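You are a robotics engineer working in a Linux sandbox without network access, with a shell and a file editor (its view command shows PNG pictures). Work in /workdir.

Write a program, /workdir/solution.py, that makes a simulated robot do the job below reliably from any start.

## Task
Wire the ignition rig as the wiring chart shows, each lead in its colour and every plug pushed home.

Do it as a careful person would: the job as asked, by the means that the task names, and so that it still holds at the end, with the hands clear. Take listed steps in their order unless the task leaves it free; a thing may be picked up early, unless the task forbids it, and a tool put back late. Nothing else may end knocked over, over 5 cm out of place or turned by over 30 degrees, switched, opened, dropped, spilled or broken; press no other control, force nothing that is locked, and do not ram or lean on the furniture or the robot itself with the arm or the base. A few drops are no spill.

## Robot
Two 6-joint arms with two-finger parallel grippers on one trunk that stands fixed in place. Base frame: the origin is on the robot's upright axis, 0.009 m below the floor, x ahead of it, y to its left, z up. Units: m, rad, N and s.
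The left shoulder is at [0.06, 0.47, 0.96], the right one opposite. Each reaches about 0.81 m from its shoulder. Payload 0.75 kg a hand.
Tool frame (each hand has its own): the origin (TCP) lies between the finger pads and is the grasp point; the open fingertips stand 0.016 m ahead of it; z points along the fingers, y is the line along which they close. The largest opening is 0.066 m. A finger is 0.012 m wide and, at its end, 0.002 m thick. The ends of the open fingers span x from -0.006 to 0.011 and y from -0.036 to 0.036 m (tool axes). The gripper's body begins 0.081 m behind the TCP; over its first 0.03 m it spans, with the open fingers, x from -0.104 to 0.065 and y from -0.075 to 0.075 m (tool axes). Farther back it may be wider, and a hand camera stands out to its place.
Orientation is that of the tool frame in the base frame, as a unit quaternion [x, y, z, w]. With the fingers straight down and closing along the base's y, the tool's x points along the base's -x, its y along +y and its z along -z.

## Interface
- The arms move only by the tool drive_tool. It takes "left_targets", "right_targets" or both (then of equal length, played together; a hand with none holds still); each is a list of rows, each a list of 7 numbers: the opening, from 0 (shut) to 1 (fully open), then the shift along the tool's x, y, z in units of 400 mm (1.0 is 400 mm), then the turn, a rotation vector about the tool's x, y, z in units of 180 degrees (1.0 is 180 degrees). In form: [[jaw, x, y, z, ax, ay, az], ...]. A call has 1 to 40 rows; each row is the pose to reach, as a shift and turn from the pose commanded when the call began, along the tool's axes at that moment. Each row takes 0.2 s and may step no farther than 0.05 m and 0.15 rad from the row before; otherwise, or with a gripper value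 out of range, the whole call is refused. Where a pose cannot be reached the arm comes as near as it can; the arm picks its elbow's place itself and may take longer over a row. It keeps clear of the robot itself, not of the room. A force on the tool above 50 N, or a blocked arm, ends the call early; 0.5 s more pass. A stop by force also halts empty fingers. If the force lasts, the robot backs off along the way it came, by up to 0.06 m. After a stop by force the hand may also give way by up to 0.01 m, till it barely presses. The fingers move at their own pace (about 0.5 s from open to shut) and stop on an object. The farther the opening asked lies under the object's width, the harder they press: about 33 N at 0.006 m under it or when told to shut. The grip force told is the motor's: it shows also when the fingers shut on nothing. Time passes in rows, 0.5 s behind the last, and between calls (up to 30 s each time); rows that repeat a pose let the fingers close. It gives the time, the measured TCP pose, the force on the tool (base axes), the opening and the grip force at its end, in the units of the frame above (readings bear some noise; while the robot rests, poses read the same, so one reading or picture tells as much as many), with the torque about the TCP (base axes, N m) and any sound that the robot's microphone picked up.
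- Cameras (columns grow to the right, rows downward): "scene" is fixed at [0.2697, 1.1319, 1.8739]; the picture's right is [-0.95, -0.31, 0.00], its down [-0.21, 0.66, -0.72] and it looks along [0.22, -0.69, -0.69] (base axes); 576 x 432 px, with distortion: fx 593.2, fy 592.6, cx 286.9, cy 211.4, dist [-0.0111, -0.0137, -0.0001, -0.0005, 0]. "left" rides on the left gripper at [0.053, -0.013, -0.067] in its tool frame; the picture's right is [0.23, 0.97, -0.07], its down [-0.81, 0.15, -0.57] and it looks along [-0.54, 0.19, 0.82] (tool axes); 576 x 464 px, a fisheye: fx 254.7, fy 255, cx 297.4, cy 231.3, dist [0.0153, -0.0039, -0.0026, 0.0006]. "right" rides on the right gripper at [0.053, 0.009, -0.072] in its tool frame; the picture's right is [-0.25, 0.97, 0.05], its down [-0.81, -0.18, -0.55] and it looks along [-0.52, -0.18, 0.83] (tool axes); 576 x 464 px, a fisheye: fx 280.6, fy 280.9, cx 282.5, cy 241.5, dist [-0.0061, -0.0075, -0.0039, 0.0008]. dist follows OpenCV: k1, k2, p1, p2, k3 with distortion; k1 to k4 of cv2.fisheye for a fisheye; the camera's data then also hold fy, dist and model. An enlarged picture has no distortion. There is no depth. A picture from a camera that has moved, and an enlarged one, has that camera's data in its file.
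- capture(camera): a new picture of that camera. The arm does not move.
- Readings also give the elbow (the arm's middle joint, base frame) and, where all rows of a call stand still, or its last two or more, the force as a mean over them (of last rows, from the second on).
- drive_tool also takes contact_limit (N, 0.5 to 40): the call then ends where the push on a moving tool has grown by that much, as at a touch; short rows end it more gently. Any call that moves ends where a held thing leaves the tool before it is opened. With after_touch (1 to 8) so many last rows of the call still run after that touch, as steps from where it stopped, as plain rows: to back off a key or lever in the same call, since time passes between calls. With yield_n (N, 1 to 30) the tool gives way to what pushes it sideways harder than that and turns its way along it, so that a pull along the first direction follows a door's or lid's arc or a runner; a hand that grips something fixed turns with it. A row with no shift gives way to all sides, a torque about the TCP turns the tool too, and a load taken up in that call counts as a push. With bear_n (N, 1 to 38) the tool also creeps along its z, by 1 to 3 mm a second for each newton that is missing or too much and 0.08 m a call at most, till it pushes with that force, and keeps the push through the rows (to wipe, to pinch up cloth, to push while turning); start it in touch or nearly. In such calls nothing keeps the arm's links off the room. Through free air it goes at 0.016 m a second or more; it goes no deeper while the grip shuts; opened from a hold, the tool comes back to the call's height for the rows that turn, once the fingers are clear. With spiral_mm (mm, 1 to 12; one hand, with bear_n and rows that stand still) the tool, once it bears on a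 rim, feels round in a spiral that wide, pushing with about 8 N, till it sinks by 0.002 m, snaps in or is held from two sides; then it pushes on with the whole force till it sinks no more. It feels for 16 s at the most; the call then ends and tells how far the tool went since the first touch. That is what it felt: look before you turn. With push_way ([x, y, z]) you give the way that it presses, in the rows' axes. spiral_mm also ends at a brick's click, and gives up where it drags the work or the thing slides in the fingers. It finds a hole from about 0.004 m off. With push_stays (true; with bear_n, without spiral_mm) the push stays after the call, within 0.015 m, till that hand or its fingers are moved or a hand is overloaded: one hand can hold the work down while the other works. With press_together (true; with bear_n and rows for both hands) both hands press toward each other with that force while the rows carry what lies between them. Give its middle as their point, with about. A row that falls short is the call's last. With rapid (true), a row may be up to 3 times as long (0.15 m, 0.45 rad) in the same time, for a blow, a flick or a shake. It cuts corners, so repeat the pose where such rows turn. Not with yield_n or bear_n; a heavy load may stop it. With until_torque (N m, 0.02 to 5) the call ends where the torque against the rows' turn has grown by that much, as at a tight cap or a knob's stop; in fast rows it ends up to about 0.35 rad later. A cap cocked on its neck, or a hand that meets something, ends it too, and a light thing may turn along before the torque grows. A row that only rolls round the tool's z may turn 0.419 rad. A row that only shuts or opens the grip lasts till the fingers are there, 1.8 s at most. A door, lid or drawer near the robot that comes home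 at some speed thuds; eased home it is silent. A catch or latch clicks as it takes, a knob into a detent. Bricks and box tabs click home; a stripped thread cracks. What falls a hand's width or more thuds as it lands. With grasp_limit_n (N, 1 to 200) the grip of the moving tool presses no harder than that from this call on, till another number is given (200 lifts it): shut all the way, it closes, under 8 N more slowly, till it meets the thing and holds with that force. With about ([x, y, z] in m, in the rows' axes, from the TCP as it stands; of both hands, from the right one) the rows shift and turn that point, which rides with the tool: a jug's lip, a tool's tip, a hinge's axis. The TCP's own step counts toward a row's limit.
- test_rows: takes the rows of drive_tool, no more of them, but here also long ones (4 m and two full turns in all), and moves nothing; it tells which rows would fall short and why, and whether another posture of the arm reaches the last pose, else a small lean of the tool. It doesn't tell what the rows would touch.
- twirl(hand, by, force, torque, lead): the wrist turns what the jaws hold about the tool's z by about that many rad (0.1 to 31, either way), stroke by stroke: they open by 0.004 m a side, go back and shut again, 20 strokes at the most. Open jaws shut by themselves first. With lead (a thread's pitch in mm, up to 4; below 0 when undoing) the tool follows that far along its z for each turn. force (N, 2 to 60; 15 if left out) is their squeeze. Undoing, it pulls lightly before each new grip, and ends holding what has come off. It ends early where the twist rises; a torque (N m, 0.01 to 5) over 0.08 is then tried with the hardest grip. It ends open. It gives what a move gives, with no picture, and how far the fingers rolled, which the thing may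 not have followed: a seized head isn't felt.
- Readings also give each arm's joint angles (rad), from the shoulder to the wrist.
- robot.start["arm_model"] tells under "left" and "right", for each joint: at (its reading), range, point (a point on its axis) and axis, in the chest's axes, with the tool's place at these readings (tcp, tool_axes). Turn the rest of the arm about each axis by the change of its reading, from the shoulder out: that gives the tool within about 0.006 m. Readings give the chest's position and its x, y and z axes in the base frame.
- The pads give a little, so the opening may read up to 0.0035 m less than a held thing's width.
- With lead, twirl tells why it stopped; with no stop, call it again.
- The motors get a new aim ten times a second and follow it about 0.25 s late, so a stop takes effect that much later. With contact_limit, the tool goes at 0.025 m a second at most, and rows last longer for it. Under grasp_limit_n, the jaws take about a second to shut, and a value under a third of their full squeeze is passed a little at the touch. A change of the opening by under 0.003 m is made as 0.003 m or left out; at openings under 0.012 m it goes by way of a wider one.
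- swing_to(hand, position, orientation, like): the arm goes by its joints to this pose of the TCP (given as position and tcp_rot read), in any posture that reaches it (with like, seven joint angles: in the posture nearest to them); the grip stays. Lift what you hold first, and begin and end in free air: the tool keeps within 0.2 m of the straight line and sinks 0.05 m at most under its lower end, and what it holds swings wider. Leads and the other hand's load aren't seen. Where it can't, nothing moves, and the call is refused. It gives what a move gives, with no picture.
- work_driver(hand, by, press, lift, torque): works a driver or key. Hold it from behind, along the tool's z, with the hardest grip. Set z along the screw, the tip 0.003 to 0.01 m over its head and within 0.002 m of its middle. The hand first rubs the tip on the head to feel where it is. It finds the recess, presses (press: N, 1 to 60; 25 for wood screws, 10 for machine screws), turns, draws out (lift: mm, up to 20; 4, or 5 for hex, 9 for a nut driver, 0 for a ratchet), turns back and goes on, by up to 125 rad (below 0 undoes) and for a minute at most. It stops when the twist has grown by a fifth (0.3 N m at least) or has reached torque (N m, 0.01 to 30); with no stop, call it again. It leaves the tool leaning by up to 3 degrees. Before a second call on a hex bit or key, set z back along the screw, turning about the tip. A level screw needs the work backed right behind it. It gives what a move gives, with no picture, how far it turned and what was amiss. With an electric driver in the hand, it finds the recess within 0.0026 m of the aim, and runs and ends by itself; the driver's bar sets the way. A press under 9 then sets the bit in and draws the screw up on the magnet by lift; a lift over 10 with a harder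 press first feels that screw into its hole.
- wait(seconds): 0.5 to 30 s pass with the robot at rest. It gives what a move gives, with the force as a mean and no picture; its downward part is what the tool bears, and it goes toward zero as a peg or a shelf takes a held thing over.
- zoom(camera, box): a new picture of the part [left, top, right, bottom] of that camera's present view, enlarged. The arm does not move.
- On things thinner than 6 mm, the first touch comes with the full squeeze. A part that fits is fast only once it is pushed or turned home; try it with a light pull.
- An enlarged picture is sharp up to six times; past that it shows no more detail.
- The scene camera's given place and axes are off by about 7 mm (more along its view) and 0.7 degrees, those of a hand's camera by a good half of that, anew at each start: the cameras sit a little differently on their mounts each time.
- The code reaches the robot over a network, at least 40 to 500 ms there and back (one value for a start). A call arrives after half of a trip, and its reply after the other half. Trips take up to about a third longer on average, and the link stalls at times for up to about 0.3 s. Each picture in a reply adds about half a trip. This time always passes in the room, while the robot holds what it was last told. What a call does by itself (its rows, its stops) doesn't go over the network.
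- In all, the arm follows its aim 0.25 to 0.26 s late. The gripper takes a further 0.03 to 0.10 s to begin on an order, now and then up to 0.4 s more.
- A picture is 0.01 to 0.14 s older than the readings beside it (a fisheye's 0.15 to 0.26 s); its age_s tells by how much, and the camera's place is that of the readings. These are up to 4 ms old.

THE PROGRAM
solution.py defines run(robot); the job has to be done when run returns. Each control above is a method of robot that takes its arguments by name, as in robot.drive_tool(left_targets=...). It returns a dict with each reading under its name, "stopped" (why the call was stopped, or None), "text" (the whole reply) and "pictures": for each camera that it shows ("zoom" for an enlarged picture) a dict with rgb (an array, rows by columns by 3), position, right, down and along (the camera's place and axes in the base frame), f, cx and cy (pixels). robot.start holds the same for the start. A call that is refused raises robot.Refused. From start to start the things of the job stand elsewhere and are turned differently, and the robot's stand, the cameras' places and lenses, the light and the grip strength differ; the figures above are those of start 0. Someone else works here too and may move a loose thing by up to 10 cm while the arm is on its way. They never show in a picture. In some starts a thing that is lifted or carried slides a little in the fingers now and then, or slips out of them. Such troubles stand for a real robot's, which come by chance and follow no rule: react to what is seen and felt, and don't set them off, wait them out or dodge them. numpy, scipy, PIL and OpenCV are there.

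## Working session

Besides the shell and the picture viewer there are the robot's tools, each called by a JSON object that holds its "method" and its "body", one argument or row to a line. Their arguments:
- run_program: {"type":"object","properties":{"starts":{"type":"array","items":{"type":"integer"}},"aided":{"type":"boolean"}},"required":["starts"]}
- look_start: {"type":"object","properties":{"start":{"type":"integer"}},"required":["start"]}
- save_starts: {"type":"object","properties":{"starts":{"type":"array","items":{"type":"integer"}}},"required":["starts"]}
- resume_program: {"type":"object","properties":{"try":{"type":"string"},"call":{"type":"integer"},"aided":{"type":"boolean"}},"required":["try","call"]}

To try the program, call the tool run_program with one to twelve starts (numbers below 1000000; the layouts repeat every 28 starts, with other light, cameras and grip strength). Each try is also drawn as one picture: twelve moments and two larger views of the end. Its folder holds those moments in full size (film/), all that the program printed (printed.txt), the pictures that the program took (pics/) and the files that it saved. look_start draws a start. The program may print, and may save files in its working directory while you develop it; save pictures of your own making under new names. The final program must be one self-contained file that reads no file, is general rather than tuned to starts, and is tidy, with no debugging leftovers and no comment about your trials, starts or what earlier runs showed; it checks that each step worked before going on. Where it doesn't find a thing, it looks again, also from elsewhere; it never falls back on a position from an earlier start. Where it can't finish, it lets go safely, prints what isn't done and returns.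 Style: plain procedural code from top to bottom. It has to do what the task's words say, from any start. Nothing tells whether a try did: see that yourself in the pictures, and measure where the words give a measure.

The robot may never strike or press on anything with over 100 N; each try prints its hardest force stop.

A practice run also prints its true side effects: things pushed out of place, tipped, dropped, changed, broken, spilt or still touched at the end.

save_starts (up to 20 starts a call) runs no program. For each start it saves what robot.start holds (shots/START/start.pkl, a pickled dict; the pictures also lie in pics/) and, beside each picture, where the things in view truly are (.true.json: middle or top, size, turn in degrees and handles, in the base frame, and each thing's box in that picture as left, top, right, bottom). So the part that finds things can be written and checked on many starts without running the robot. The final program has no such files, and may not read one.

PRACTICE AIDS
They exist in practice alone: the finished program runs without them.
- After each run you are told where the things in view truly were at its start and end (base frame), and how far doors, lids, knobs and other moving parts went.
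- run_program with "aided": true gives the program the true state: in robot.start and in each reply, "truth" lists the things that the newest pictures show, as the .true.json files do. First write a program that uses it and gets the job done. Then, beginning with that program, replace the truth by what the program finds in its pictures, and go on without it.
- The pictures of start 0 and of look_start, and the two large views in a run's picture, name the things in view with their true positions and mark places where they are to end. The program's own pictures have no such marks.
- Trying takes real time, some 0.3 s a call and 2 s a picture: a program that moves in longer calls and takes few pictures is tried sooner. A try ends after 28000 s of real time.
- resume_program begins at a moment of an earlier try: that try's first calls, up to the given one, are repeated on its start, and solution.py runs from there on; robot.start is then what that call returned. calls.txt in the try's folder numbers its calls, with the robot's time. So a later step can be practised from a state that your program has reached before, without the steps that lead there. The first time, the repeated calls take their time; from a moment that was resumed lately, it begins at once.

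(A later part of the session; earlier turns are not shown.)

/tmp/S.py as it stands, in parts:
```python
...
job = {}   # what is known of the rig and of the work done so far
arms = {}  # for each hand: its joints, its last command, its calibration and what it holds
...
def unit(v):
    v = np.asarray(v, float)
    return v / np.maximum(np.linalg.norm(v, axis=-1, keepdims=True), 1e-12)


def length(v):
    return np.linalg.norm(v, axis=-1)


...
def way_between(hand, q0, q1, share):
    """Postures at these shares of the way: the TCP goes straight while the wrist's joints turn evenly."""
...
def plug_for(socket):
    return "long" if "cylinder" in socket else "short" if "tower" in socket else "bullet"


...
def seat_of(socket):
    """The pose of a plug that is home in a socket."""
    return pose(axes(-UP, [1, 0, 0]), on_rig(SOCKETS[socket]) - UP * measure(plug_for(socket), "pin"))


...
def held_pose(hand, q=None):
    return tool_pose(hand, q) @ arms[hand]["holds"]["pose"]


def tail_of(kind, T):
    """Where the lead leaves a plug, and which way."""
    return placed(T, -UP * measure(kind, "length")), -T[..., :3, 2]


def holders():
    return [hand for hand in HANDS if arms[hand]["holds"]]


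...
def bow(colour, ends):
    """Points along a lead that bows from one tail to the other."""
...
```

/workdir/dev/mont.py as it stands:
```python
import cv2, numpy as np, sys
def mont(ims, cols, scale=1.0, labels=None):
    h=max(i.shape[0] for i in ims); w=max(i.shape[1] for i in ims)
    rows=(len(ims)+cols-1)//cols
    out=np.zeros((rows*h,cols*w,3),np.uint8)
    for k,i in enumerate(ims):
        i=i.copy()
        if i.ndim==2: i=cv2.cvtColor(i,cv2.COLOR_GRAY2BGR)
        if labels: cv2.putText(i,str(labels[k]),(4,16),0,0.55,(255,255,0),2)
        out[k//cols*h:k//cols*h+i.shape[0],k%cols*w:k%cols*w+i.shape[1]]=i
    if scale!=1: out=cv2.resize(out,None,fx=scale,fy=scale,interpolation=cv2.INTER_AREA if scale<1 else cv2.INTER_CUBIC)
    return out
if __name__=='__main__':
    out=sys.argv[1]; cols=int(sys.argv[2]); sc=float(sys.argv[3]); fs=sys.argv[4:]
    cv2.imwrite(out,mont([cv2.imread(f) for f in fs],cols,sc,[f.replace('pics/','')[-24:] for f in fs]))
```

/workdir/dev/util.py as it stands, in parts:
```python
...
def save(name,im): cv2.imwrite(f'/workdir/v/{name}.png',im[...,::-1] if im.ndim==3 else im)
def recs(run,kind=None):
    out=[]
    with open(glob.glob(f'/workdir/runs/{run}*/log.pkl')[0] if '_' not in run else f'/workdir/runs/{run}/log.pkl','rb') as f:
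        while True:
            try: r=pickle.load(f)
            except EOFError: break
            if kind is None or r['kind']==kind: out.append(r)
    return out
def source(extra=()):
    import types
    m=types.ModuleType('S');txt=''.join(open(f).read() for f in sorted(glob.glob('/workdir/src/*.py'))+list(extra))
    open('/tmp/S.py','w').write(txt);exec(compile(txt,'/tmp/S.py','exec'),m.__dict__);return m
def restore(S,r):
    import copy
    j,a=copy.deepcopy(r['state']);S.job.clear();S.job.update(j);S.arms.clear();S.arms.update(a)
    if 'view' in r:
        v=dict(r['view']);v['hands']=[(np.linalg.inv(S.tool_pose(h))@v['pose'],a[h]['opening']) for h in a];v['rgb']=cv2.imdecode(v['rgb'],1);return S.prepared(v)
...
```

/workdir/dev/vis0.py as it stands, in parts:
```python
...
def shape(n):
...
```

```bash
cd /workdir; cat src/90_main.py; cat dev/dbg.py
```

```text
# ---------------------------------------------------------------- the job

# Where the left hand looks for leads, in the rig's frame; the right hand's places mirror these.
LOOKOUTS = np.array([(-0.06, 0.33, 0), (-0.24, 0.33, 0), (-0.29, 0.06, 0), (0.05, 0.33, 0), (-0.14, 0.48, 0),
                     (-0.2, 0.1, 0.06), (-0.03, 0.13, 0.08), (-0.2, -0.08, 0.06), (-0.3, 0.45, 0), (-0.1, 0.3, 0.04)])


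def survey(hand, target):
    """The plugs that lie round a place; above the bench, only those of the lead in work."""
    out = (target - arms[hand]["shoulder"]) * [1, 1, 0]
    travel({OTHER[hand]: rest_posture(OTHER[hand])})
    set_jaw(hand, JAW_SPAN)
    try:
        watch(hand, target, max(0.05, length(out) - 0.52), 0.33)
    except Trouble:
        return []
    if target[2] < bench() + 0.03:
        return plugs_on_bench(look(hand, target, 0.7), target)
    view = look(hand, target, 0.55)
    return [plug for kind in PLUGS if job["colour"] in COLOURS[kind] for plug in plugs_near(view, kind, job["colour"], target)]


def find_plug():
    """Look round the rig for a plug of the lead in work that a hand can take: gives hand, plug and plugs near it."""
    colour = job["colour"]
    hands = HANDS[::1 if SOCKETS[job["sockets"][1]][1] > 0 else -1]
    travel({hands[1]: rest_posture(hands[1])})
    follow_rig(hands[0])
    for hand in hands:
        known = [grip_point(plug) for seer, plug in job["lying"] if seer == hand and plug["colour"] == colour]
        lookouts = np.roll(LOOKOUTS, -{"red": 0, "blue": 2}.get(colour, 1), axis=0)
        for target in known[:1] + list(on_rig(lookouts * [1, SIDE[hand], 1])):
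            plugs = survey(hand, target)
            rated = [(grasp_merits(taker, plug, plugs)[1].max() - 1.5 * (taker != hand), taker, plug)
                     for plug in plugs if plug["colour"] == colour for taker in HANDS]
            merit, taker, plug = max(rated, key=lambda item: item[0], default=(-np.inf, None, None))
            job["lying"] = ([(hand, other) for other in plugs if other is not plug and not is_wrong_end(other["kind"])]
                            + [item for item in job["lying"] if length(grip_point(item[1]) - target) > 0.2])
            if merit > -10:
                return taker, plug, plugs
    raise Trouble("no %s lead was found" % colour)


def next_step(first, second):
    """Do what comes next for a lead, by what the hands hold and what is plugged in."""
    standing = sorted((part for part in (first, second) if part["socket"] in job["plugged"]),
                      key=lambda part: part["socket"] not in job["loose"])
    part = standing[0] if standing and not holders() else second if first in standing else first
    hand, socket = part["hand"], part["socket"]
    job["parts"] = {hand: part, OTHER[hand]: second if second["hand"] != hand else dict(second, socket=None)}
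    if standing and not holders():
        take_seated(hand, socket)
        if len(standing) == 2:
            seat(hand, socket, *as_it_stands(hand, socket))
        else:
            draw_out(hand, socket)
    elif not holders():
        pick_up(*find_plug())
    elif len(holders()) == 2:
        if not sits_well(hand):
            let_hang()
            raise Trouble("a plug does not sit well in the hand")
        plug_in(hand, socket, bring_both(hand, socket))
    elif standing and holders() == [hand] and sits_well(hand):
        plug_in(hand, socket, bring_one(hand, socket))
    elif not standing and is_wrong_end(arms[holders()[0]]["holds"]["kind"]):
        lay_down(holders()[0])
    elif not standing and job["parts"][OTHER[holders()[0]]]["socket"] and sits_well(holders()[0]):
        take_hanging(OTHER[holders()[0]])
    else:
        hand_over(OTHER[holders()[0]])


def recover():
    """After a setback: take the empty hands out of the way and see what the others hold."""
    wait(1)
    for hand in HANDS:
        if not arms[hand]["holds"] or arms[hand]["opening"] < 0.001:
            let_go(hand, 0.01)
            travel({hand: rest_posture(hand)})
    for hand in holders():
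        check_hold(hand)
        if sunk(held_pose(hand)[None, :3, 3])[0]:
            draw_out(hand, min(job["sockets"], key=lambda socket: length(seat_of(socket)[:3, 3] - held_pose(hand)[:3, 3])))


def free_hands():
    """Put down whatever the hands hold and take them away from the rig."""
    for attempt in range(4):
        try:
            if len(holders()) == 2 and attempt < 2:
                let_hang()
            for hand in holders():
                lay_down(hand) if attempt < 3 else let_go(hand, 0.02)
            for hand in HANDS:
                travel({hand: rest_posture(hand)})
            return
        except (Trouble, job["robot"].Refused) as trouble:
            note(trouble)


def is_wired(*sockets):
    return all(socket in job["plugged"] and socket not in job["loose"] for socket in sockets)


def turn_to(colour, sockets):
    """Make a lead the one in work; the others on the rig are things to keep clear of."""
    leads = [arch(a) for _, a, b in WIRING if {a, b} <= set(job["plugged"]) - set(sockets)]
    job.update(colour=colour, sockets=sockets, leads=np.reshape(leads, (-1, 3)), setbacks=0)


def wire(colour, first, second):
    """Try to put one lead in, with some patience for setbacks, and more once a plug of it is in."""
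    turn_to(colour, [first["socket"], second["socket"]])
    recovered = 0
    for _ in range(20):
        try:
            if recovered < job["setbacks"] < 9:
                recovered = job["setbacks"]
                recover()
            if is_wired(*job["sockets"]) or job["setbacks"] > (6 if is_wired(first["socket"]) else 3):
                break
            next_step(first, second)
        except (Trouble, job["robot"].Refused) as trouble:
            note(trouble)
    free_hands()
    turn_to(None, [])
    return is_wired(first["socket"], second["socket"])


def state_of(hand, camera, socket):
    """What a camera sees at a socket: a plug that is "home" or "loose", an "empty" hole, or nothing for sure."""
    kind, home = plug_for(socket), seat_of(socket)
    view = dict(look_at_plug(hand, dict(kind=kind, pose=home), 0.015)[0], pose=camera)
    T, fit = best_fit([view], kind, [shifted(home, UP * z) for z in (0, 0.004, 0.008, 0.013)],
                      spread_of(home, (0.001, 0.001, 0.005), 0.03), 0.003)
    if fit > 0.55 and T[2, 3] < home[2, 3] + 0.0015:
        return "home"
    if fit > 0.7:
        return "loose"
    points, tangents = ring(HOLES[kind])
    return "empty" if outline_shift(view, *outline(view, on_rig(points + SOCKETS[socket]), tangents @ rig_frame()[:3, :3].T))[1] > 0.7 else None


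def inspect():
    """Look at the plugs from several sides until each has been seen to be home; note those that are loose or out."""
    states = {socket: [] for socket in job["plugged"]}
    for hand, bearing in (("left", -1.2), ("right", 1.2), ("left", -0.3), ("right", 0.3), ("left", -1.8), ("right", 1.8)):
        doubtful = [socket for socket in states if "home" not in states[socket]]
        if not doubtful:
            break
        try:
            travel({OTHER[hand]: rest_posture(OTHER[hand])})
            set_jaw(hand, JAW_SPAN)
            watch(hand, on_rig(np.mean([SOCKETS[socket] for socket in doubtful], axis=0)), 0.27, 0.17, heading(bearing))
            view = look(hand, on_rig([-0.07, 0, 0.1]), 0.75)
            if len(locate(view)) > 4:
                for socket in doubtful:
                    states[socket].append(state_of(hand, view["pose"], socket))
        except (Trouble, job["robot"].Refused) as trouble:
            note(trouble)
    job["plugged"] = [socket for socket, seen in states.items() if "home" in seen or "loose" in seen or "empty" not in seen]
    job["loose"] = {socket for socket, seen in states.items() if "loose" in seen and "home" not in seen}
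    free_hands()


def note(trouble):
    job["setbacks"] += 1
    print("Setback: %s." % trouble)


def run(robot):
    try:
        begin(robot)
        find_rig()
        for hand in HANDS:
            calibrate_arm(hand)
        for attempts in (3, 2, 2, 1):
            if is_wired(*SOCKETS):
                break
            for step in plan_wiring():
                for _ in range(attempts):
                    if wire(*step):
                        break
            inspect()
    except (Trouble, robot.Refused) as trouble:
        note(trouble)
    for colour, a, b in WIRING:
        if not is_wired(a, b):
            print("Not done: the %s lead from the %s to the %s." % (colour, a, b))



# ---- practice-only logging
import pickle as _pk, time as _tm, traceback as _tb
np.set_printoptions(precision=4,suppress=True,linewidth=200)
_T0=_tm.time();_N=[0,0.0,None]
def log(*a):
    with open('log.txt','a') as f: print('[%d %.0fs r%.0f]'%(_N[0],_N[1],_tm.time()-_T0),*a,file=f)
def _rec(kind,**k):
    with open('log.pkl','ab') as f: _pk.dump(dict(kind=kind,n=_N[0],t=_N[1],**k),f)
class _Proxy:
    def __init__(s,r): s._r=r;s.start=r.start;s.Refused=r.Refused
    def __getattr__(s,name):
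        def f(**k):
            if _tm.time()-_T0>6000: raise RuntimeError('Error: real-time cap')
            r=getattr(s._r,name)(**k);_N[0]+=1;_N[1]=r.get('time_s',_N[1]);_N[2]=r.get('truth',_N[2])
            if 'time_s' in r:
                _rec('call',name=name,reply={a:b for a,b in r.items() if a not in('pictures','text')})
                extra=[l for l in r['text'].split('\n') if not l.startswith(('time_s','left_','right_','chest','stops so','left j','right j'))]
                if extra: log('TEXT',extra)
            return r
        return f
def _state():
    import copy
    return copy.deepcopy(({k:v for k,v in job.items() if k not in('robot','sightings')},{h:{k:(v if k!='lens' else {a:(b if a!='rgb' else np.zeros(b.shape[:2]+(0,))) for a,b in v.items()}) for k,v in arms[h].items()} for h in arms}))
_look=look
def look(hand,target,spread):
    import sys
    v=_look(hand,target,spread);fr=sys._getframe(1);who=[]
    while fr and fr.f_code.co_name!='run':
        if not fr.f_code.co_name.startswith('_'): who.append(fr.f_code.co_name)
        fr=fr.f_back
    v['n']=_N[0]
    _rec('view',who=who,target=target,spread=spread,state=_state(),truth=_N[2],view={k:(x if k!='rgb' else cv2.imencode('.png',x)[1]) for k,x in v.items() if k in('rgb','f','centre','pose','hand','q','n','opening')})
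    return v
_send=send
def send(commands,**o):
    r=_send(commands,**o);_rec('send',arms={h:{k:np.copy(arms[h][k]) for k in('q','command','going','trim','force','opening')} for h in commands});return r
_run=run
def run(robot):
    try: _run(_Proxy(robot))
    except Exception: log("\n".join(l for l in _tb.format_exc().split("\n") if not l.startswith("    ") and ", in _w" not in l))
    finally: log('END real %.0f cpu %.0f'%(_tm.time()-_T0,_tm.process_time()));_rec('end',state=_state(),truth=_N[2])
def mark(name): _rec('mark',name=name,state=_state(),truth=_N[2]);log('MARK',name)
def resume_from(robot,run,name):
    with open('/workdir/runs/%s/log.pkl'%run,'rb') as f:
        while True:
            r=_pk.load(f)
            if r['kind']=='mark' and (r['name']==name or r['n']==name): break
    j,a=r['state'];job.clear();job.update(j,robot=robot,sightings=[]);arms.clear();arms.update(a);_N[0]=r['n'];_N[1]=r['t']
def _trace(name,after=None,before=None):
    f=globals().get(name)
    if f is None: return
    def _w(*a,**k):
        if before: before(*a,**k)
        r=f(*a,**k)
        if after: after(r,*a,**k)
        return r
    globals()[name]=_w
def note(t): job['setbacks']+=1;log('TROUBLE',t,[f.name for f in _tb.extract_tb(t.__traceback__) if f.name[0]!='_'][1:])
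def _mm(v): return ' '.join('%.1f'%x for x in np.ravel(v)*1000)
def _f(v): return ' '.join('%.1f'%x for x in np.ravel(v))
for _n in('find_plug','pick_up','hold_up','take_hanging','let_hang','bring_both','plug_in','push_home','hand_over','wire','lay_down','take_seated','draw_out','inspect','recover'):
    _trace(_n,before=lambda *a,_n=_n,**k:mark(_n+' '+' '.join(x for x in a if isinstance(x,str))))
def _held(r,h,*a):
    H=arms[h]['holds']['pose'];log(' hold',h,_FIT.pop() if _FIT else '',_mm(H[:3,3]),'phi %.1f'%np.degrees(np.arctan2(H[0,2],H[2,2])),arms[h]['holds']['kind'],'open',_mm(arms[h]['opening']),'bite',_mm(bite_of(H)),'proud/shallow',_mm(hold_of(h)))
_FIT=[]
_trace('best_fit',lambda r,*a:_FIT.__setitem__(slice(None),['%.2f'%r[1]]))
_trace('check_hold',_held,lambda h,*a:_FIT.clear())
_trace('in_other_hand',lambda r,h,p,reach:log('  other',_FIT,r and _mm(gap(held_pose(OTHER[h]),r['pose']))))
_trace('steer',lambda r,h,s,t,m,z,*a,**k:log('  steer',_mm(z),'->',_mm(r),'F',_f(arms[h]['force'])))
_trace('bear',lambda r,h,s,t,m,z,*a,**k:log('  bear',z,'->',_mm(r),'F',_f(arms[h]['force']),'tilt',_f(np.degrees(held_pose(h)[:2,2]))))
_trace('mouth_by_sight',lambda r,h,s:log('  mouth',_mm(r[0]-on_rig(SOCKETS[s])),len(r[1]),s in r[1]))
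_trace('see_hanging',lambda r,h:log('  hangs off',job['colour'],_mm(job['hangs off']),'tail',lead_ends({})[0]))
_trace('plan_wiring',lambda r:log('PLAN',' | '.join('%s %s:%s %.0f, %s:%s %.0f'%(c,a['hand'][0],a['socket'],np.degrees(a['angle']),b['hand'][0],b['socket'],np.degrees(b['angle'])) for c,a,b in r)))
_trace('at_rest',lambda r,*a:log('  rest',*((r['pose'][:3,3],r['pose'][:3,2].round(2)) if r else ('None',))))
_trace('plugs_on_bench',lambda r,*a:log('  seen',[(p['colour'],p['kind'],round(float(p['fit']),2)) for p in r]))

_trace('state_of',lambda r,h,c,s:log('  stands',h,s,r,_FIT))
_trace('inspect',lambda r:log('INSPECTED',len(job['plugged']),job['loose']))
_trace('follow_rig',lambda r,h:log('  rig',job['rig']))
```

```bash
cd /workdir; ls runs | tail -14; cat dev/t16.py; cat dev/seq.sh; cat dev/path.py
```

```text
023_start8
023_start9
024_start113
024_start114
024_start115
024_start116
024_start119
024_start120
024_start121
024_start122
024_start125
024_start127
024_start134
024_start138
from util import *
S=source()
run,a,b,h=sys.argv[1],int(sys.argv[2]),int(sys.argv[3]),sys.argv[4]
R=recs(run)
r=[x for x in R if x['kind']=='view' and x['n']<=a][-1];restore(S,r)
q0=S.arms[h]['q']
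for x in R:
    if x['kind']=='send' and a<x['n']<=b and h in x['arms']:
        q1=x['arms'][h]['q'];way=S.way_between(h,q0,q1,np.linspace(0,1,7));q0=q1
        ends=S.lead_ends({h:way});k=S.holders().index(h)
        on=S.unit(ends[1-k][0]-ends[k][0]) if len(ends)==2 else -S.UP
        T=S.tool_pose(h,way);loc=np.einsum('nij,ni->nj',T[:,:3,:3],on*np.ones((7,1)))
        print(x['n'],'F',x['arms'][h]['force'].round(1))
        for l,t,w in zip(loc,T,way): print('   ',l.round(2),'az %.0f'%np.degrees(np.arctan2(l[1],-l[0])),t[:3,3].round(3),w.round(1))
#!/bin/bash
# seq.sh RUN from to : very compact step log
grep -Ev "TEXT ..stopped|steer|  rest |push_home|PLAN|bear|mouth|hold_up $|  rig |find_plug $|recover $|  other|stands${4:+|$4}" /workdir/runs/$1/log.txt | awk -F'[][ ]' -v a=$2 -v b=$3 '$2>=a && $2<=b' | sed -E "s/the arm was stopped: stopped in row /STOP /; s/the force on the tool passed its limit at//; s/.the readings are from after the stop.; the commanded pose is now the measured one//; s/ [0-9]+s r[0-9]+\]/]/; s/proud.shallow/ps/; s/ tail \(array.*//; s/ [-0-9.]+ [-0-9.]+ [-0-9.]+ phi/ phi/; s/MARK //; s/'//g; s/next_step, //; s/left/L/g; s/right/R/g; s/  +/ /g" | cut -c1-${W:-120} | uniq -f1
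# path.py RUN a b hand : tool poses in the rig's frame
from util import *
S=source();run,a,b,h=sys.argv[1],int(sys.argv[2]),int(sys.argv[3]),sys.argv[4]
last=None
for r in recs(run):
    if r['kind']=='mark' and r['n']<=a: restore(S,r)
    if r['kind']=='call' and a<=r['n']<=b:
        p=r['reply'];S.take_readings(p);T=np.linalg.inv(S.pose(S.about(2,S.job['rig'][3]),S.job['rig'][:3]))@S.tool_pose(h)
        if last is None or np.abs(T-last).max()>.004: print(r['n'],(T[:3,3]*1000).round().astype(int),'z',T[:3,2].round(2),'x',T[:3,0].round(2),np.round(p[h+'_wrist_force']).astype(int),round(p[h+'_opening']*1000))
        last=T
```

```bash
cd /workdir/dev; ./seq.sh 024_start114 500 615; python path.py 024_start114 575 612 right; python path.py 024_start114 560 600 left; python t16.py 024_start114 600 608 right
```

```text
[504] hold R 0.70 phi 48.3 long open 21.3 bite 13.8 ps 16.9 0.8
[506] hold R 0.57 phi 48.1 long open 20.9 bite 13.3 ps 16.9 1.3
[507] TEXT [heard: snap]
[512] wire red
[517] seen [(red, long, 0.97), (red, short, 0.95)]
[517] pick_up R
[530] hold R 0.83 phi 89.9 long open 19.2 bite 9.9 ps 15.2 2.1
[531] hold_up R
[533] hold R 0.86 phi 89.6 long open 19.2 bite 10.0 ps 15.2 2.0
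[533] hand_over L
[537] hold R 0.64 phi 86.2 long open 19.2 bite 10.7 ps 14.8 1.9
[544] hold L phi 103.4 long open 9.7 bite 9.1 ps -19.3 4.6
[546] hold L phi 103.4 long open 9.8 bite 9.1 ps -19.3 4.6
[546] take_hanging R
[548] hold_up L
[552] hold L phi 103.4 long open 9.8 bite 9.1 ps -19.3 4.6
[556] hangs off red -54.5 0.1 -24.3
[570] hold R 0.92 phi 65.4 short open 14.9 bite 14.4 ps 17.8 0.1
[570] bring_both R near R tower
[572] plug_in R near R tower
[574] hold R 0.76 phi 65.9 short open 15.8 bite 14.4 ps 17.8 0.1
[582] hold R 0.73 phi 65.2 short open 15.9 bite 14.6 ps 17.7 -0.1
[584] hold R 0.65 phi 63.0 short open 15.9 bite 14.8 ps 17.7 -0.3
[585] TEXT [heard: snap]
[589] hand_over R
[592] hold L phi 103.4 long open 9.8 bite 9.1 ps -19.3 4.6
[602] hold R 0.60 phi 48.6 long open 20.1 bite 11.7 ps 17.6 3.0
[605] hold R 0.75 phi 46.2 long open 20.5 bite 9.4 ps 18.5 5.2
[607] plug_in R cylinder 4
[609] hold R 0.79 phi 48.7 long open 21.5 bite 13.6 ps 16.6 1.0
576 [-173  -67  175] z [ 0.82  0.4  -0.41] x [-0.36 -0.19 -0.91] [1 1 3] 16
578 [-175  -69  169] z [ 0.82  0.4  -0.41] x [-0.36 -0.2  -0.91] [2 0 3] 16
579 [-175  -68  170] z [ 0.82  0.4  -0.41] x [-0.36 -0.2  -0.91] [0 1 0] 16
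580 [-174  -68  166] z [ 0.82  0.4  -0.41] x [-0.36 -0.19 -0.91] [1 2 4] 16
583 [-174  -68  162] z [ 0.82  0.4  -0.41] x [-0.36 -0.2  -0.91] [3 2 8] 16
585 [-172  -68  154] z [ 0.8   0.39 -0.46] x [-0.41 -0.22 -0.89] [8 3 6] 16
587 [-171  -68  155] z [ 0.8   0.38 -0.45] x [-0.4  -0.21 -0.89] [1 0 1] 25
588 [-229  -94  187] z [ 0.8   0.39 -0.46] x [-0.4  -0.21 -0.89] [ 3  6 -5] 25
589 [-197 -380  354] z [-0.   -0.01 -1.  ] x [-0.98 -0.2   0.  ] [-4  0 -6] 25
593 [-252 -233  328] z [-0.2   0.55 -0.81] x [-0.64 -0.7  -0.32] [ 0 -1  3] 35
594 [-307  -86  306] z [-0.38  0.81 -0.45] x [-0.4  -0.58 -0.71] [1 0 3] 35
597 [-330  -39  275] z [-0.39  0.8  -0.45] x [-0.4  -0.59 -0.7 ] [-5 -6 -1] 35
598 [-329  -38  276] z [-0.38  0.81 -0.45] x [-0.39 -0.58 -0.71] [ 0 -1 -5] 35
606 [-214 -113  245] z [-0.1   0.78 -0.61] x [-0.22 -0.62 -0.76] [-8 -2  0] 20
607 [ -13 -155  213] z [ 0.02  0.72 -0.69] x [-0.03 -0.69 -0.72] [-15   0   0] 20
608 [  -9 -130  167] z [ 0.03  0.72 -0.69] x [-0.02 -0.69 -0.72] [-12  -2   2] 22
611 [  -8 -127  161] z [ 0.04  0.75 -0.66] x [-0.03 -0.66 -0.75] [-1  3  5] 22
612 [  -7 -127  160] z [ 0.04  0.75 -0.66] x [-0.03 -0.66 -0.75] [-1  2  4] 22
560 [-346   81  504] z [-0.3  -0.88 -0.36] x [-0.67 -0.08  0.74] [ 0  1 -6] 10
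571 [-362   45  494] z [-0.2  -0.84 -0.51] x [-0.97  0.22  0.01] [ 0  2 -6] 10
572 [-160   83  299] z [-0.05 -0.71 -0.7 ] x [ 0.05  0.7  -0.72] [-15  10  -5] 10
591 [-241   84  255] z [-0.4  -0.9  -0.17] x [-0.25  0.29 -0.93] [-1  0  2] 10
592 [-347  -23  244] z [-0.25 -0.91  0.33] x [-0.63 -0.1  -0.77] [ 2 -2  2] 10Traceback (most recent call last):
  File "/workdir/dev/t16.py", line 10, in <module>
    ends=S.lead_ends({h:way});k=S.holders().index(h)
                                ~~~~~~~~~~~~~~~~~^^^
ValueError: 'right' is not in list
```

```bash
cd /workdir/dev; cat views.py; cat pick.py; python views.py 024_start114 556 612 6 260
```

```text
# usage: views.py run from to [cols scale] [who filter]
from util import *
run,a,b=sys.argv[1],int(sys.argv[2]),int(sys.argv[3])
cols=int(sys.argv[4]) if len(sys.argv)>4 else 4
side=int(sys.argv[5]) if len(sys.argv)>5 else 320
flt=sys.argv[6] if len(sys.argv)>6 else ''
ims=[]
for r in recs(run,'view'):
    if a<=r['n']<=b and (not flt or any(f in r['who'][:1] for f in flt.split(','))):
        im=cv2.imdecode(r['view']['rgb'],1);s=side/max(im.shape[:2]);im=cv2.resize(im,None,fx=s,fy=s,interpolation=cv2.INTER_AREA)
        c=np.zeros((side,side,3),np.uint8);c[:im.shape[0],:im.shape[1]]=np.clip(im*1.25,0,255)[:side,:side]
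        cv2.putText(c,'%d %s %s'%(r['n'],r['view']['hand'][0],r['who'][0]),(3,14),0,.5,(0,255,255),1,cv2.LINE_AA);ims.append(c)
while len(ims)%cols: ims.append(ims[0]*0)
save('views',np.vstack([np.hstack(ims[i:i+cols]) for i in range(0,len(ims),cols)]))
# pick.py side cols RUN:n,n RUN:n ...
from util import *
side,cols=int(sys.argv[1]),int(sys.argv[2]);ims=[]
for a in sys.argv[3:]:
    run,ns=a.split(':');ns=[int(x) for x in ns.split(',')];V=[r for r in recs(run) if r['kind'] in('view','shot')]
    for n in ns:
        r=min(V,key=lambda r:abs(r['n']-n))
        im=cv2.imdecode(r['view']['rgb'],1);s=side/max(im.shape[:2]);im=cv2.resize(im,None,fx=s,fy=s,interpolation=cv2.INTER_AREA)
        c=np.zeros((side,side,3),np.uint8);c[:im.shape[0],:im.shape[1]]=np.clip(im*1.3,0,255)[:side,:side]
        cv2.putText(c,'%s %d %s %s'%(run[9:],r['n'],r['view']['hand'][0],r['who'][0]),(3,14),0,.5,(0,255,255),1,cv2.LINE_AA);ims.append(c)
while len(ims)%cols: ims.append(ims[0]*0)
save('views',np.vstack([np.hstack(ims[i:i+cols]) for i in range(0,len(ims),cols)]))
```

View /workdir/v/views.png

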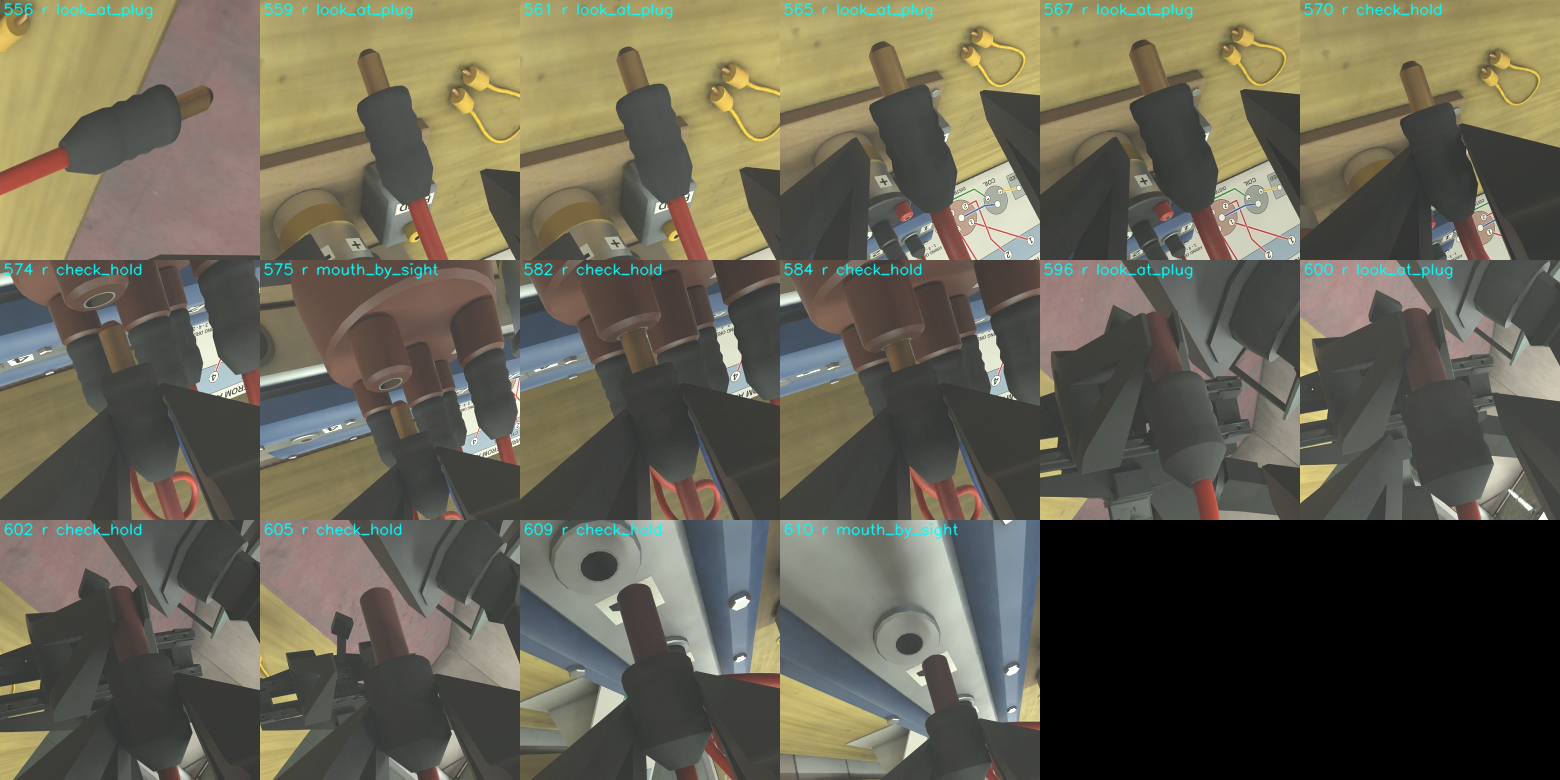

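```bash
cd /workdir/dev; cat util.py; cat > t32.py <<'E'
# twist of each lead along the logged motions
from util import *
import glob
S=source()
def frames(post):
    F=[(S.arms[h]['holds']['kind'],S.held_pose(h,post[h])) for h in S.holders()]
    F+=[(S.plug_for(n),S.seat_of(n)) for n in S.job['sockets'] if n in S.job['plugged']]
    return F
def twist(F):
    P=S.bow(S.job['colour'],[S.tail_of(k,T) for k,T in F])
    t=np.vstack([-F[0][1][:3,2],S.unit(np.diff(P,axis=0)),F[1][1][:3,2]]);n=F[0][1][:3,0]
    for a,b in zip(t,t[1:]):
        n=n-(n@b)/(1+a@b+1e-9)*(a+b)
    return np.arctan2(n@F[1][1][:3,1],n@F[1][1][:3,0])
for d in sorted(glob.glob('../runs/%s_*'%sys.argv[1])):
    run=d.split('/')[-1];tw=0;out=[];q=None;mx=0
    for r in recs(run):
        if r['kind'] in('view','mark'):
            restore(S,r)
            if r['kind']=='mark' and r['name'].startswith('plug_in'):
                w=r['name'].split();out.append('%d %s:%s %d'%(r['n'],w[1][0],''.join(x[0] if len(x)>1 else x for x in w[2:]),np.degrees(tw)))
        if r['kind']=='call' and S.arms.get('left') and 'shoulder' in S.arms['left']:
            q1={h:np.array(r['reply'][h+'_joint angles'])[S.JOINTS] for h in S.HANDS}
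            if q is not None and S.job.get('colour') and S.holders():
                n=len(frames(q1))
                if n==2 and len({k for k,T in frames(q1)})>=1 and S.length(frames(q1)[0][1][:3,3]-frames(q1)[1][1][:3,3])>0.02:
                    W={h:S.way_between(h,q[h],q1[h],np.linspace(0,1,2+int(30*np.abs(q[h]-q1[h]).max()))) for h in S.HANDS}
                    m=max(len(w) for w in W.values());W={h:S.way_between(h,q[h],q1[h],np.linspace(0,1,m)) for h in S.HANDS}
                    a=np.unwrap([twist(frames({h:W[h][i] for h in W})) for i in range(m)]);tw+=a[-1]-a[0]
                elif n==1: tw=0
            q=q1
    print(run[9:],' | '.join(out))
    S.job['colour']=None
E
python t32.py 024
```

```text
import sys,pickle,cv2,numpy as np,glob
sys.path.insert(0,'/workdir/dev')
from mont import mont
def load(run):
    st,L=pickle.load(open(f'/workdir/runs/{run}/log.pkl','rb'))
    for r in L:
        for p in r['pictures'].values(): p['rgb']=cv2.imdecode(p['rgb'],1)
    return st,L
def save(name,im): cv2.imwrite(f'/workdir/v/{name}.png',im[...,::-1] if im.ndim==3 else im)
def recs(run,kind=None):
    out=[]
    with open(glob.glob(f'/workdir/runs/{run}*/log.pkl')[0] if '_' not in run else f'/workdir/runs/{run}/log.pkl','rb') as f:
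        while True:
            try: r=pickle.load(f)
            except EOFError: break
            if kind is None or r['kind']==kind: out.append(r)
    return out
def source(extra=()):
    import types
    m=types.ModuleType('S');txt=''.join(open(f).read() for f in sorted(glob.glob('/workdir/src/*.py'))+list(extra))
    open('/tmp/S.py','w').write(txt);exec(compile(txt,'/tmp/S.py','exec'),m.__dict__);return m
def restore(S,r):
    import copy
    j,a=copy.deepcopy(r['state']);S.job.clear();S.job.update(j);S.arms.clear();S.arms.update(a)
    if 'view' in r:
        v=dict(r['view']);v['hands']=[(np.linalg.inv(S.tool_pose(h))@v['pose'],a[h]['opening']) for h in a];v['rgb']=cv2.imdecode(v['rgb'],1);return S.prepared(v)
np.set_printoptions(precision=4,suppress=True,linewidth=200)
def draw(S,v,plugs,gain=1.2):
    im=np.clip(v['rgb']*gain,0,255).astype(np.uint8)
    for p in plugs:
        _,uv,_=S.plug_outline(v,p['kind'],p['pose'],.0012)
        for u in uv: cv2.circle(im,tuple(np.rint(u*8).astype(int)),6,(0,255,255),-1,cv2.LINE_AA,3)
        if len(uv): cv2.putText(im,'%s %s %.2f'%(p.get('colour',''),p['kind'][0],p['fit']),tuple((uv.mean(0)+[10,-10]).astype(int)),0,.5,(255,255,255),1,cv2.LINE_AA)
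    return im
113 96 r:frt 1 | 114 l:c3 24 | 189 l:flt -184 | 218 l:c1 184 | 305 r:ct -117 | 319 l:ct -77 | 401 l:nlt -181 | 432 l:c2 310 | 517 r:nrt -43 | 551 r:c4 71 | 630 l:cp -186 | 663 l:f 211 | 723 l:cm -227 | 742 r:p -303
114 157 l:nlt 65 | 177 r:c2 111 | 265 r:flt 174 | 283 l:c1 140 | 375 r:ct -87 | 393 l:ct 4 | 466 r:frt 250 | 496 r:c3 -351 | 572 r:nrt 197 | 607 r:c4 -335 | 712 r:c4 -335 | 816 r:c4 -336 | 920 r:c4 -336 | 1024 r:c4 -335 | 1128 r:c4 -333 | 1232 r:c4 -334 | 1644 r:nrt 516 | 1677 r:c4 718 | 1762 r:cp 41 | 1781 l:f 77 | 1840 l:cm -131 | 1856 r:p -129
115 106 r:frt -61 | 122 l:c3 -120 | 187 r:nlt 238 | 210 l:c2 221 | 286 l:flt 51 | 343 l:c1 288 | 443 r:ct -113 | 460 l:ct -96 | 566 r:nrt 210 | 607 r:c4 -122
116 147 r:frt -32 | 161 l:c3 -66 | 224 r:nlt -72 | 239 l:c2 -97 | 349 l:flt -677 | 382 l:c1 -670 | 448 r:ct -213 | 467 l:ct -89 | 561 l:nrt -114 | 577 r:c4 -140 | 648 l:cp -208 | 683 l:f 179 | 775 l:cm -174 | 792 r:p -247
119 102 l:nlt 39 | 119 r:c2 -18 | 234 r:flt -24 | 248 l:c1 67 | 338 r:ct -5 | 354 l:ct 26 | 479 r:frt 293
120 115 r:nlt 5 | 134 l:c2 29 | 256 r:flt 129 | 274 l:c1 79 | 423 r:ct 180 | 439 l:ct 86 | 508 r:frt 227 | 540 r:c3 39 | 615 r:nrt 197 | 651 r:c4 353 | 718 r:cp 21 | 734 l:f 48 | 793 l:cm -100 | 809 r:p -192
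121 84 r:nlt 234 | 99 l:c2 158 | 158 r:flt 217 | 176 l:c1 142 | 237 r:ct -87 | 256 l:ct 9 | 335 r:frt 175 | 364 r:c3 -418 | 486 r:nrt 194 | 523 r:c4 146 | 587 r:cp 83 | 606 l:f 97 | 673 l:cm 7 | 689 r:p -30 | 763 r:p -35
122 137 r:nlt 56 | 153 l:c2 0 | 247 r:flt 82 | 264 l:c1 9 | 477 r:ct 104 | 492 l:ct -10 | 596 l:ct -2 | 704 r:frt 282 | 748 r:c3 315 | 846 r:nrt 152 | 876 r:c4 288 | 995 r:cp 174 | 1011 l:f 183 | 1115 l:f 182 | 1219 l:f 177 | 1323 l:f 172 | 1422 l:f 169 | 1526 l:f 168 | 1673 l:cm -201 | 1728 r:p -176
125 86 r:nlt 5 | 102 l:c2 -48 | 192 r:flt 258 | 208 l:c1 189 | 299 r:ct -183 | 319 l:ct -74 | 389 r:frt 206 | 418 r:c3 42 | 513 r:nrt -107 | 549 r:c4 -654 | 613 r:cp -52 | 632 l:f -22 | 693 l:cm 52 | 760 r:p 12
127 126 r:nlt 224 | 144 l:c2 233 | 301 r:flt -185 | 318 l:c1 -188 | 413 r:ct -64 | 427 l:ct -67 | 508 r:frt 184 | 551 r:c3 -404 | 635 r:nrt 0 | 671 r:c4 -62 | 761 r:cp 95 | 777 l:f 103 | 836 l:cm -5 | 876 r:p -65
134 105 r:frt -60 | 122 l:c3 -130 | 197 r:nlt 251 | 213 l:c2 200 | 317 l:flt 11 | 356 l:c1 161 | 414 r:ct -122 | 451 l:ct -105 | 529 r:nrt -10 | 597 r:nrt -18 | 650 r:c4 -432 | 724 l:cp -209 | 754 l:f 173 | 812 l:cm -66 | 827 r:p -134
138 114 r:flt 33 | 146 r:c1 51 | 368 r:ct -148 | 384 l:ct -58 | 477 r:nlt 18 | 511 r:c2 38 | 593 r:frt 144 | 624 r:c3 -369 | 703 r:nrt 140 | 735 r:c4 -332 | 801 l:cm -228 | 829 r:p -223 | 889 r:cp 41 | 907 l:f 90
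```

```bash
cd /workdir; ls runs/024_start113 runs/024_start113/film | head -40; python - <<'E'
import cv2,glob,numpy as np
ims=[]
for s in (113,121,127,120):
    fs=sorted(glob.glob(f'runs/024_start{s}/film/*'))
    print(fs[-3:],[cv2.imread(f).shape for f in fs[-3:]])
E
```

```text
runs/024_start113:
calls.txt
film
film.png
log.pkl
log.txt
pics
printed.txt
solution.py

runs/024_start113/film:
00_0s.png
01_49s.png
02_90s.png
03_164s.png
04_267s.png
05_378s.png
06_599s.png
07_782s.png
08_971s.png
09_1205s.png
10_1407s.png
11_1707s.png
['runs/024_start113/film/09_1205s.png', 'runs/024_start113/film/10_1407s.png', 'runs/024_start113/film/11_1707s.png'] [(400, 640, 3), (400, 640, 3), (400, 640, 3)]
['runs/024_start121/film/09_1216s.png', 'runs/024_start121/film/10_1421s.png', 'runs/024_start121/film/11_1709s.png'] [(400, 640, 3), (400, 640, 3), (400, 640, 3)]
['runs/024_start127/film/09_1315s.png', 'runs/024_start127/film/10_1623s.png', 'runs/024_start127/film/11_1981s.png'] [(400, 640, 3), (400, 640, 3), (400, 640, 3)]
['runs/024_start120/film/09_1409s.png', 'runs/024_start120/film/10_1746s.png', 'runs/024_start120/film/11_2123s.png'] [(400, 640, 3), (400, 640, 3), (400, 640, 3)]
```

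```bash
cd /workdir/dev; python - <<'E'
from util import *
ims=[]
for s in (113,121,127,120,125,116):
    V=[r for r in recs(f'024_start{s}','view') if r['who'][0]=='inspect']
    r=V[0];im=cv2.imdecode(r['view']['rgb'],1);side=500;k=side/max(im.shape[:2]);im=cv2.resize(im,None,fx=k,fy=k,interpolation=cv2.INTER_AREA)
    c=np.zeros((side,side,3),np.uint8);c[:im.shape[0],:im.shape[1]]=np.clip(im*1.2,0,255);cv2.putText(c,str(s),(3,14),0,.5,(0,255,255),1);ims.append(c)
save('views',np.vstack([np.hstack(ims[:3]),np.hstack(ims[3:])]))
E
```

```text
(no output)
```

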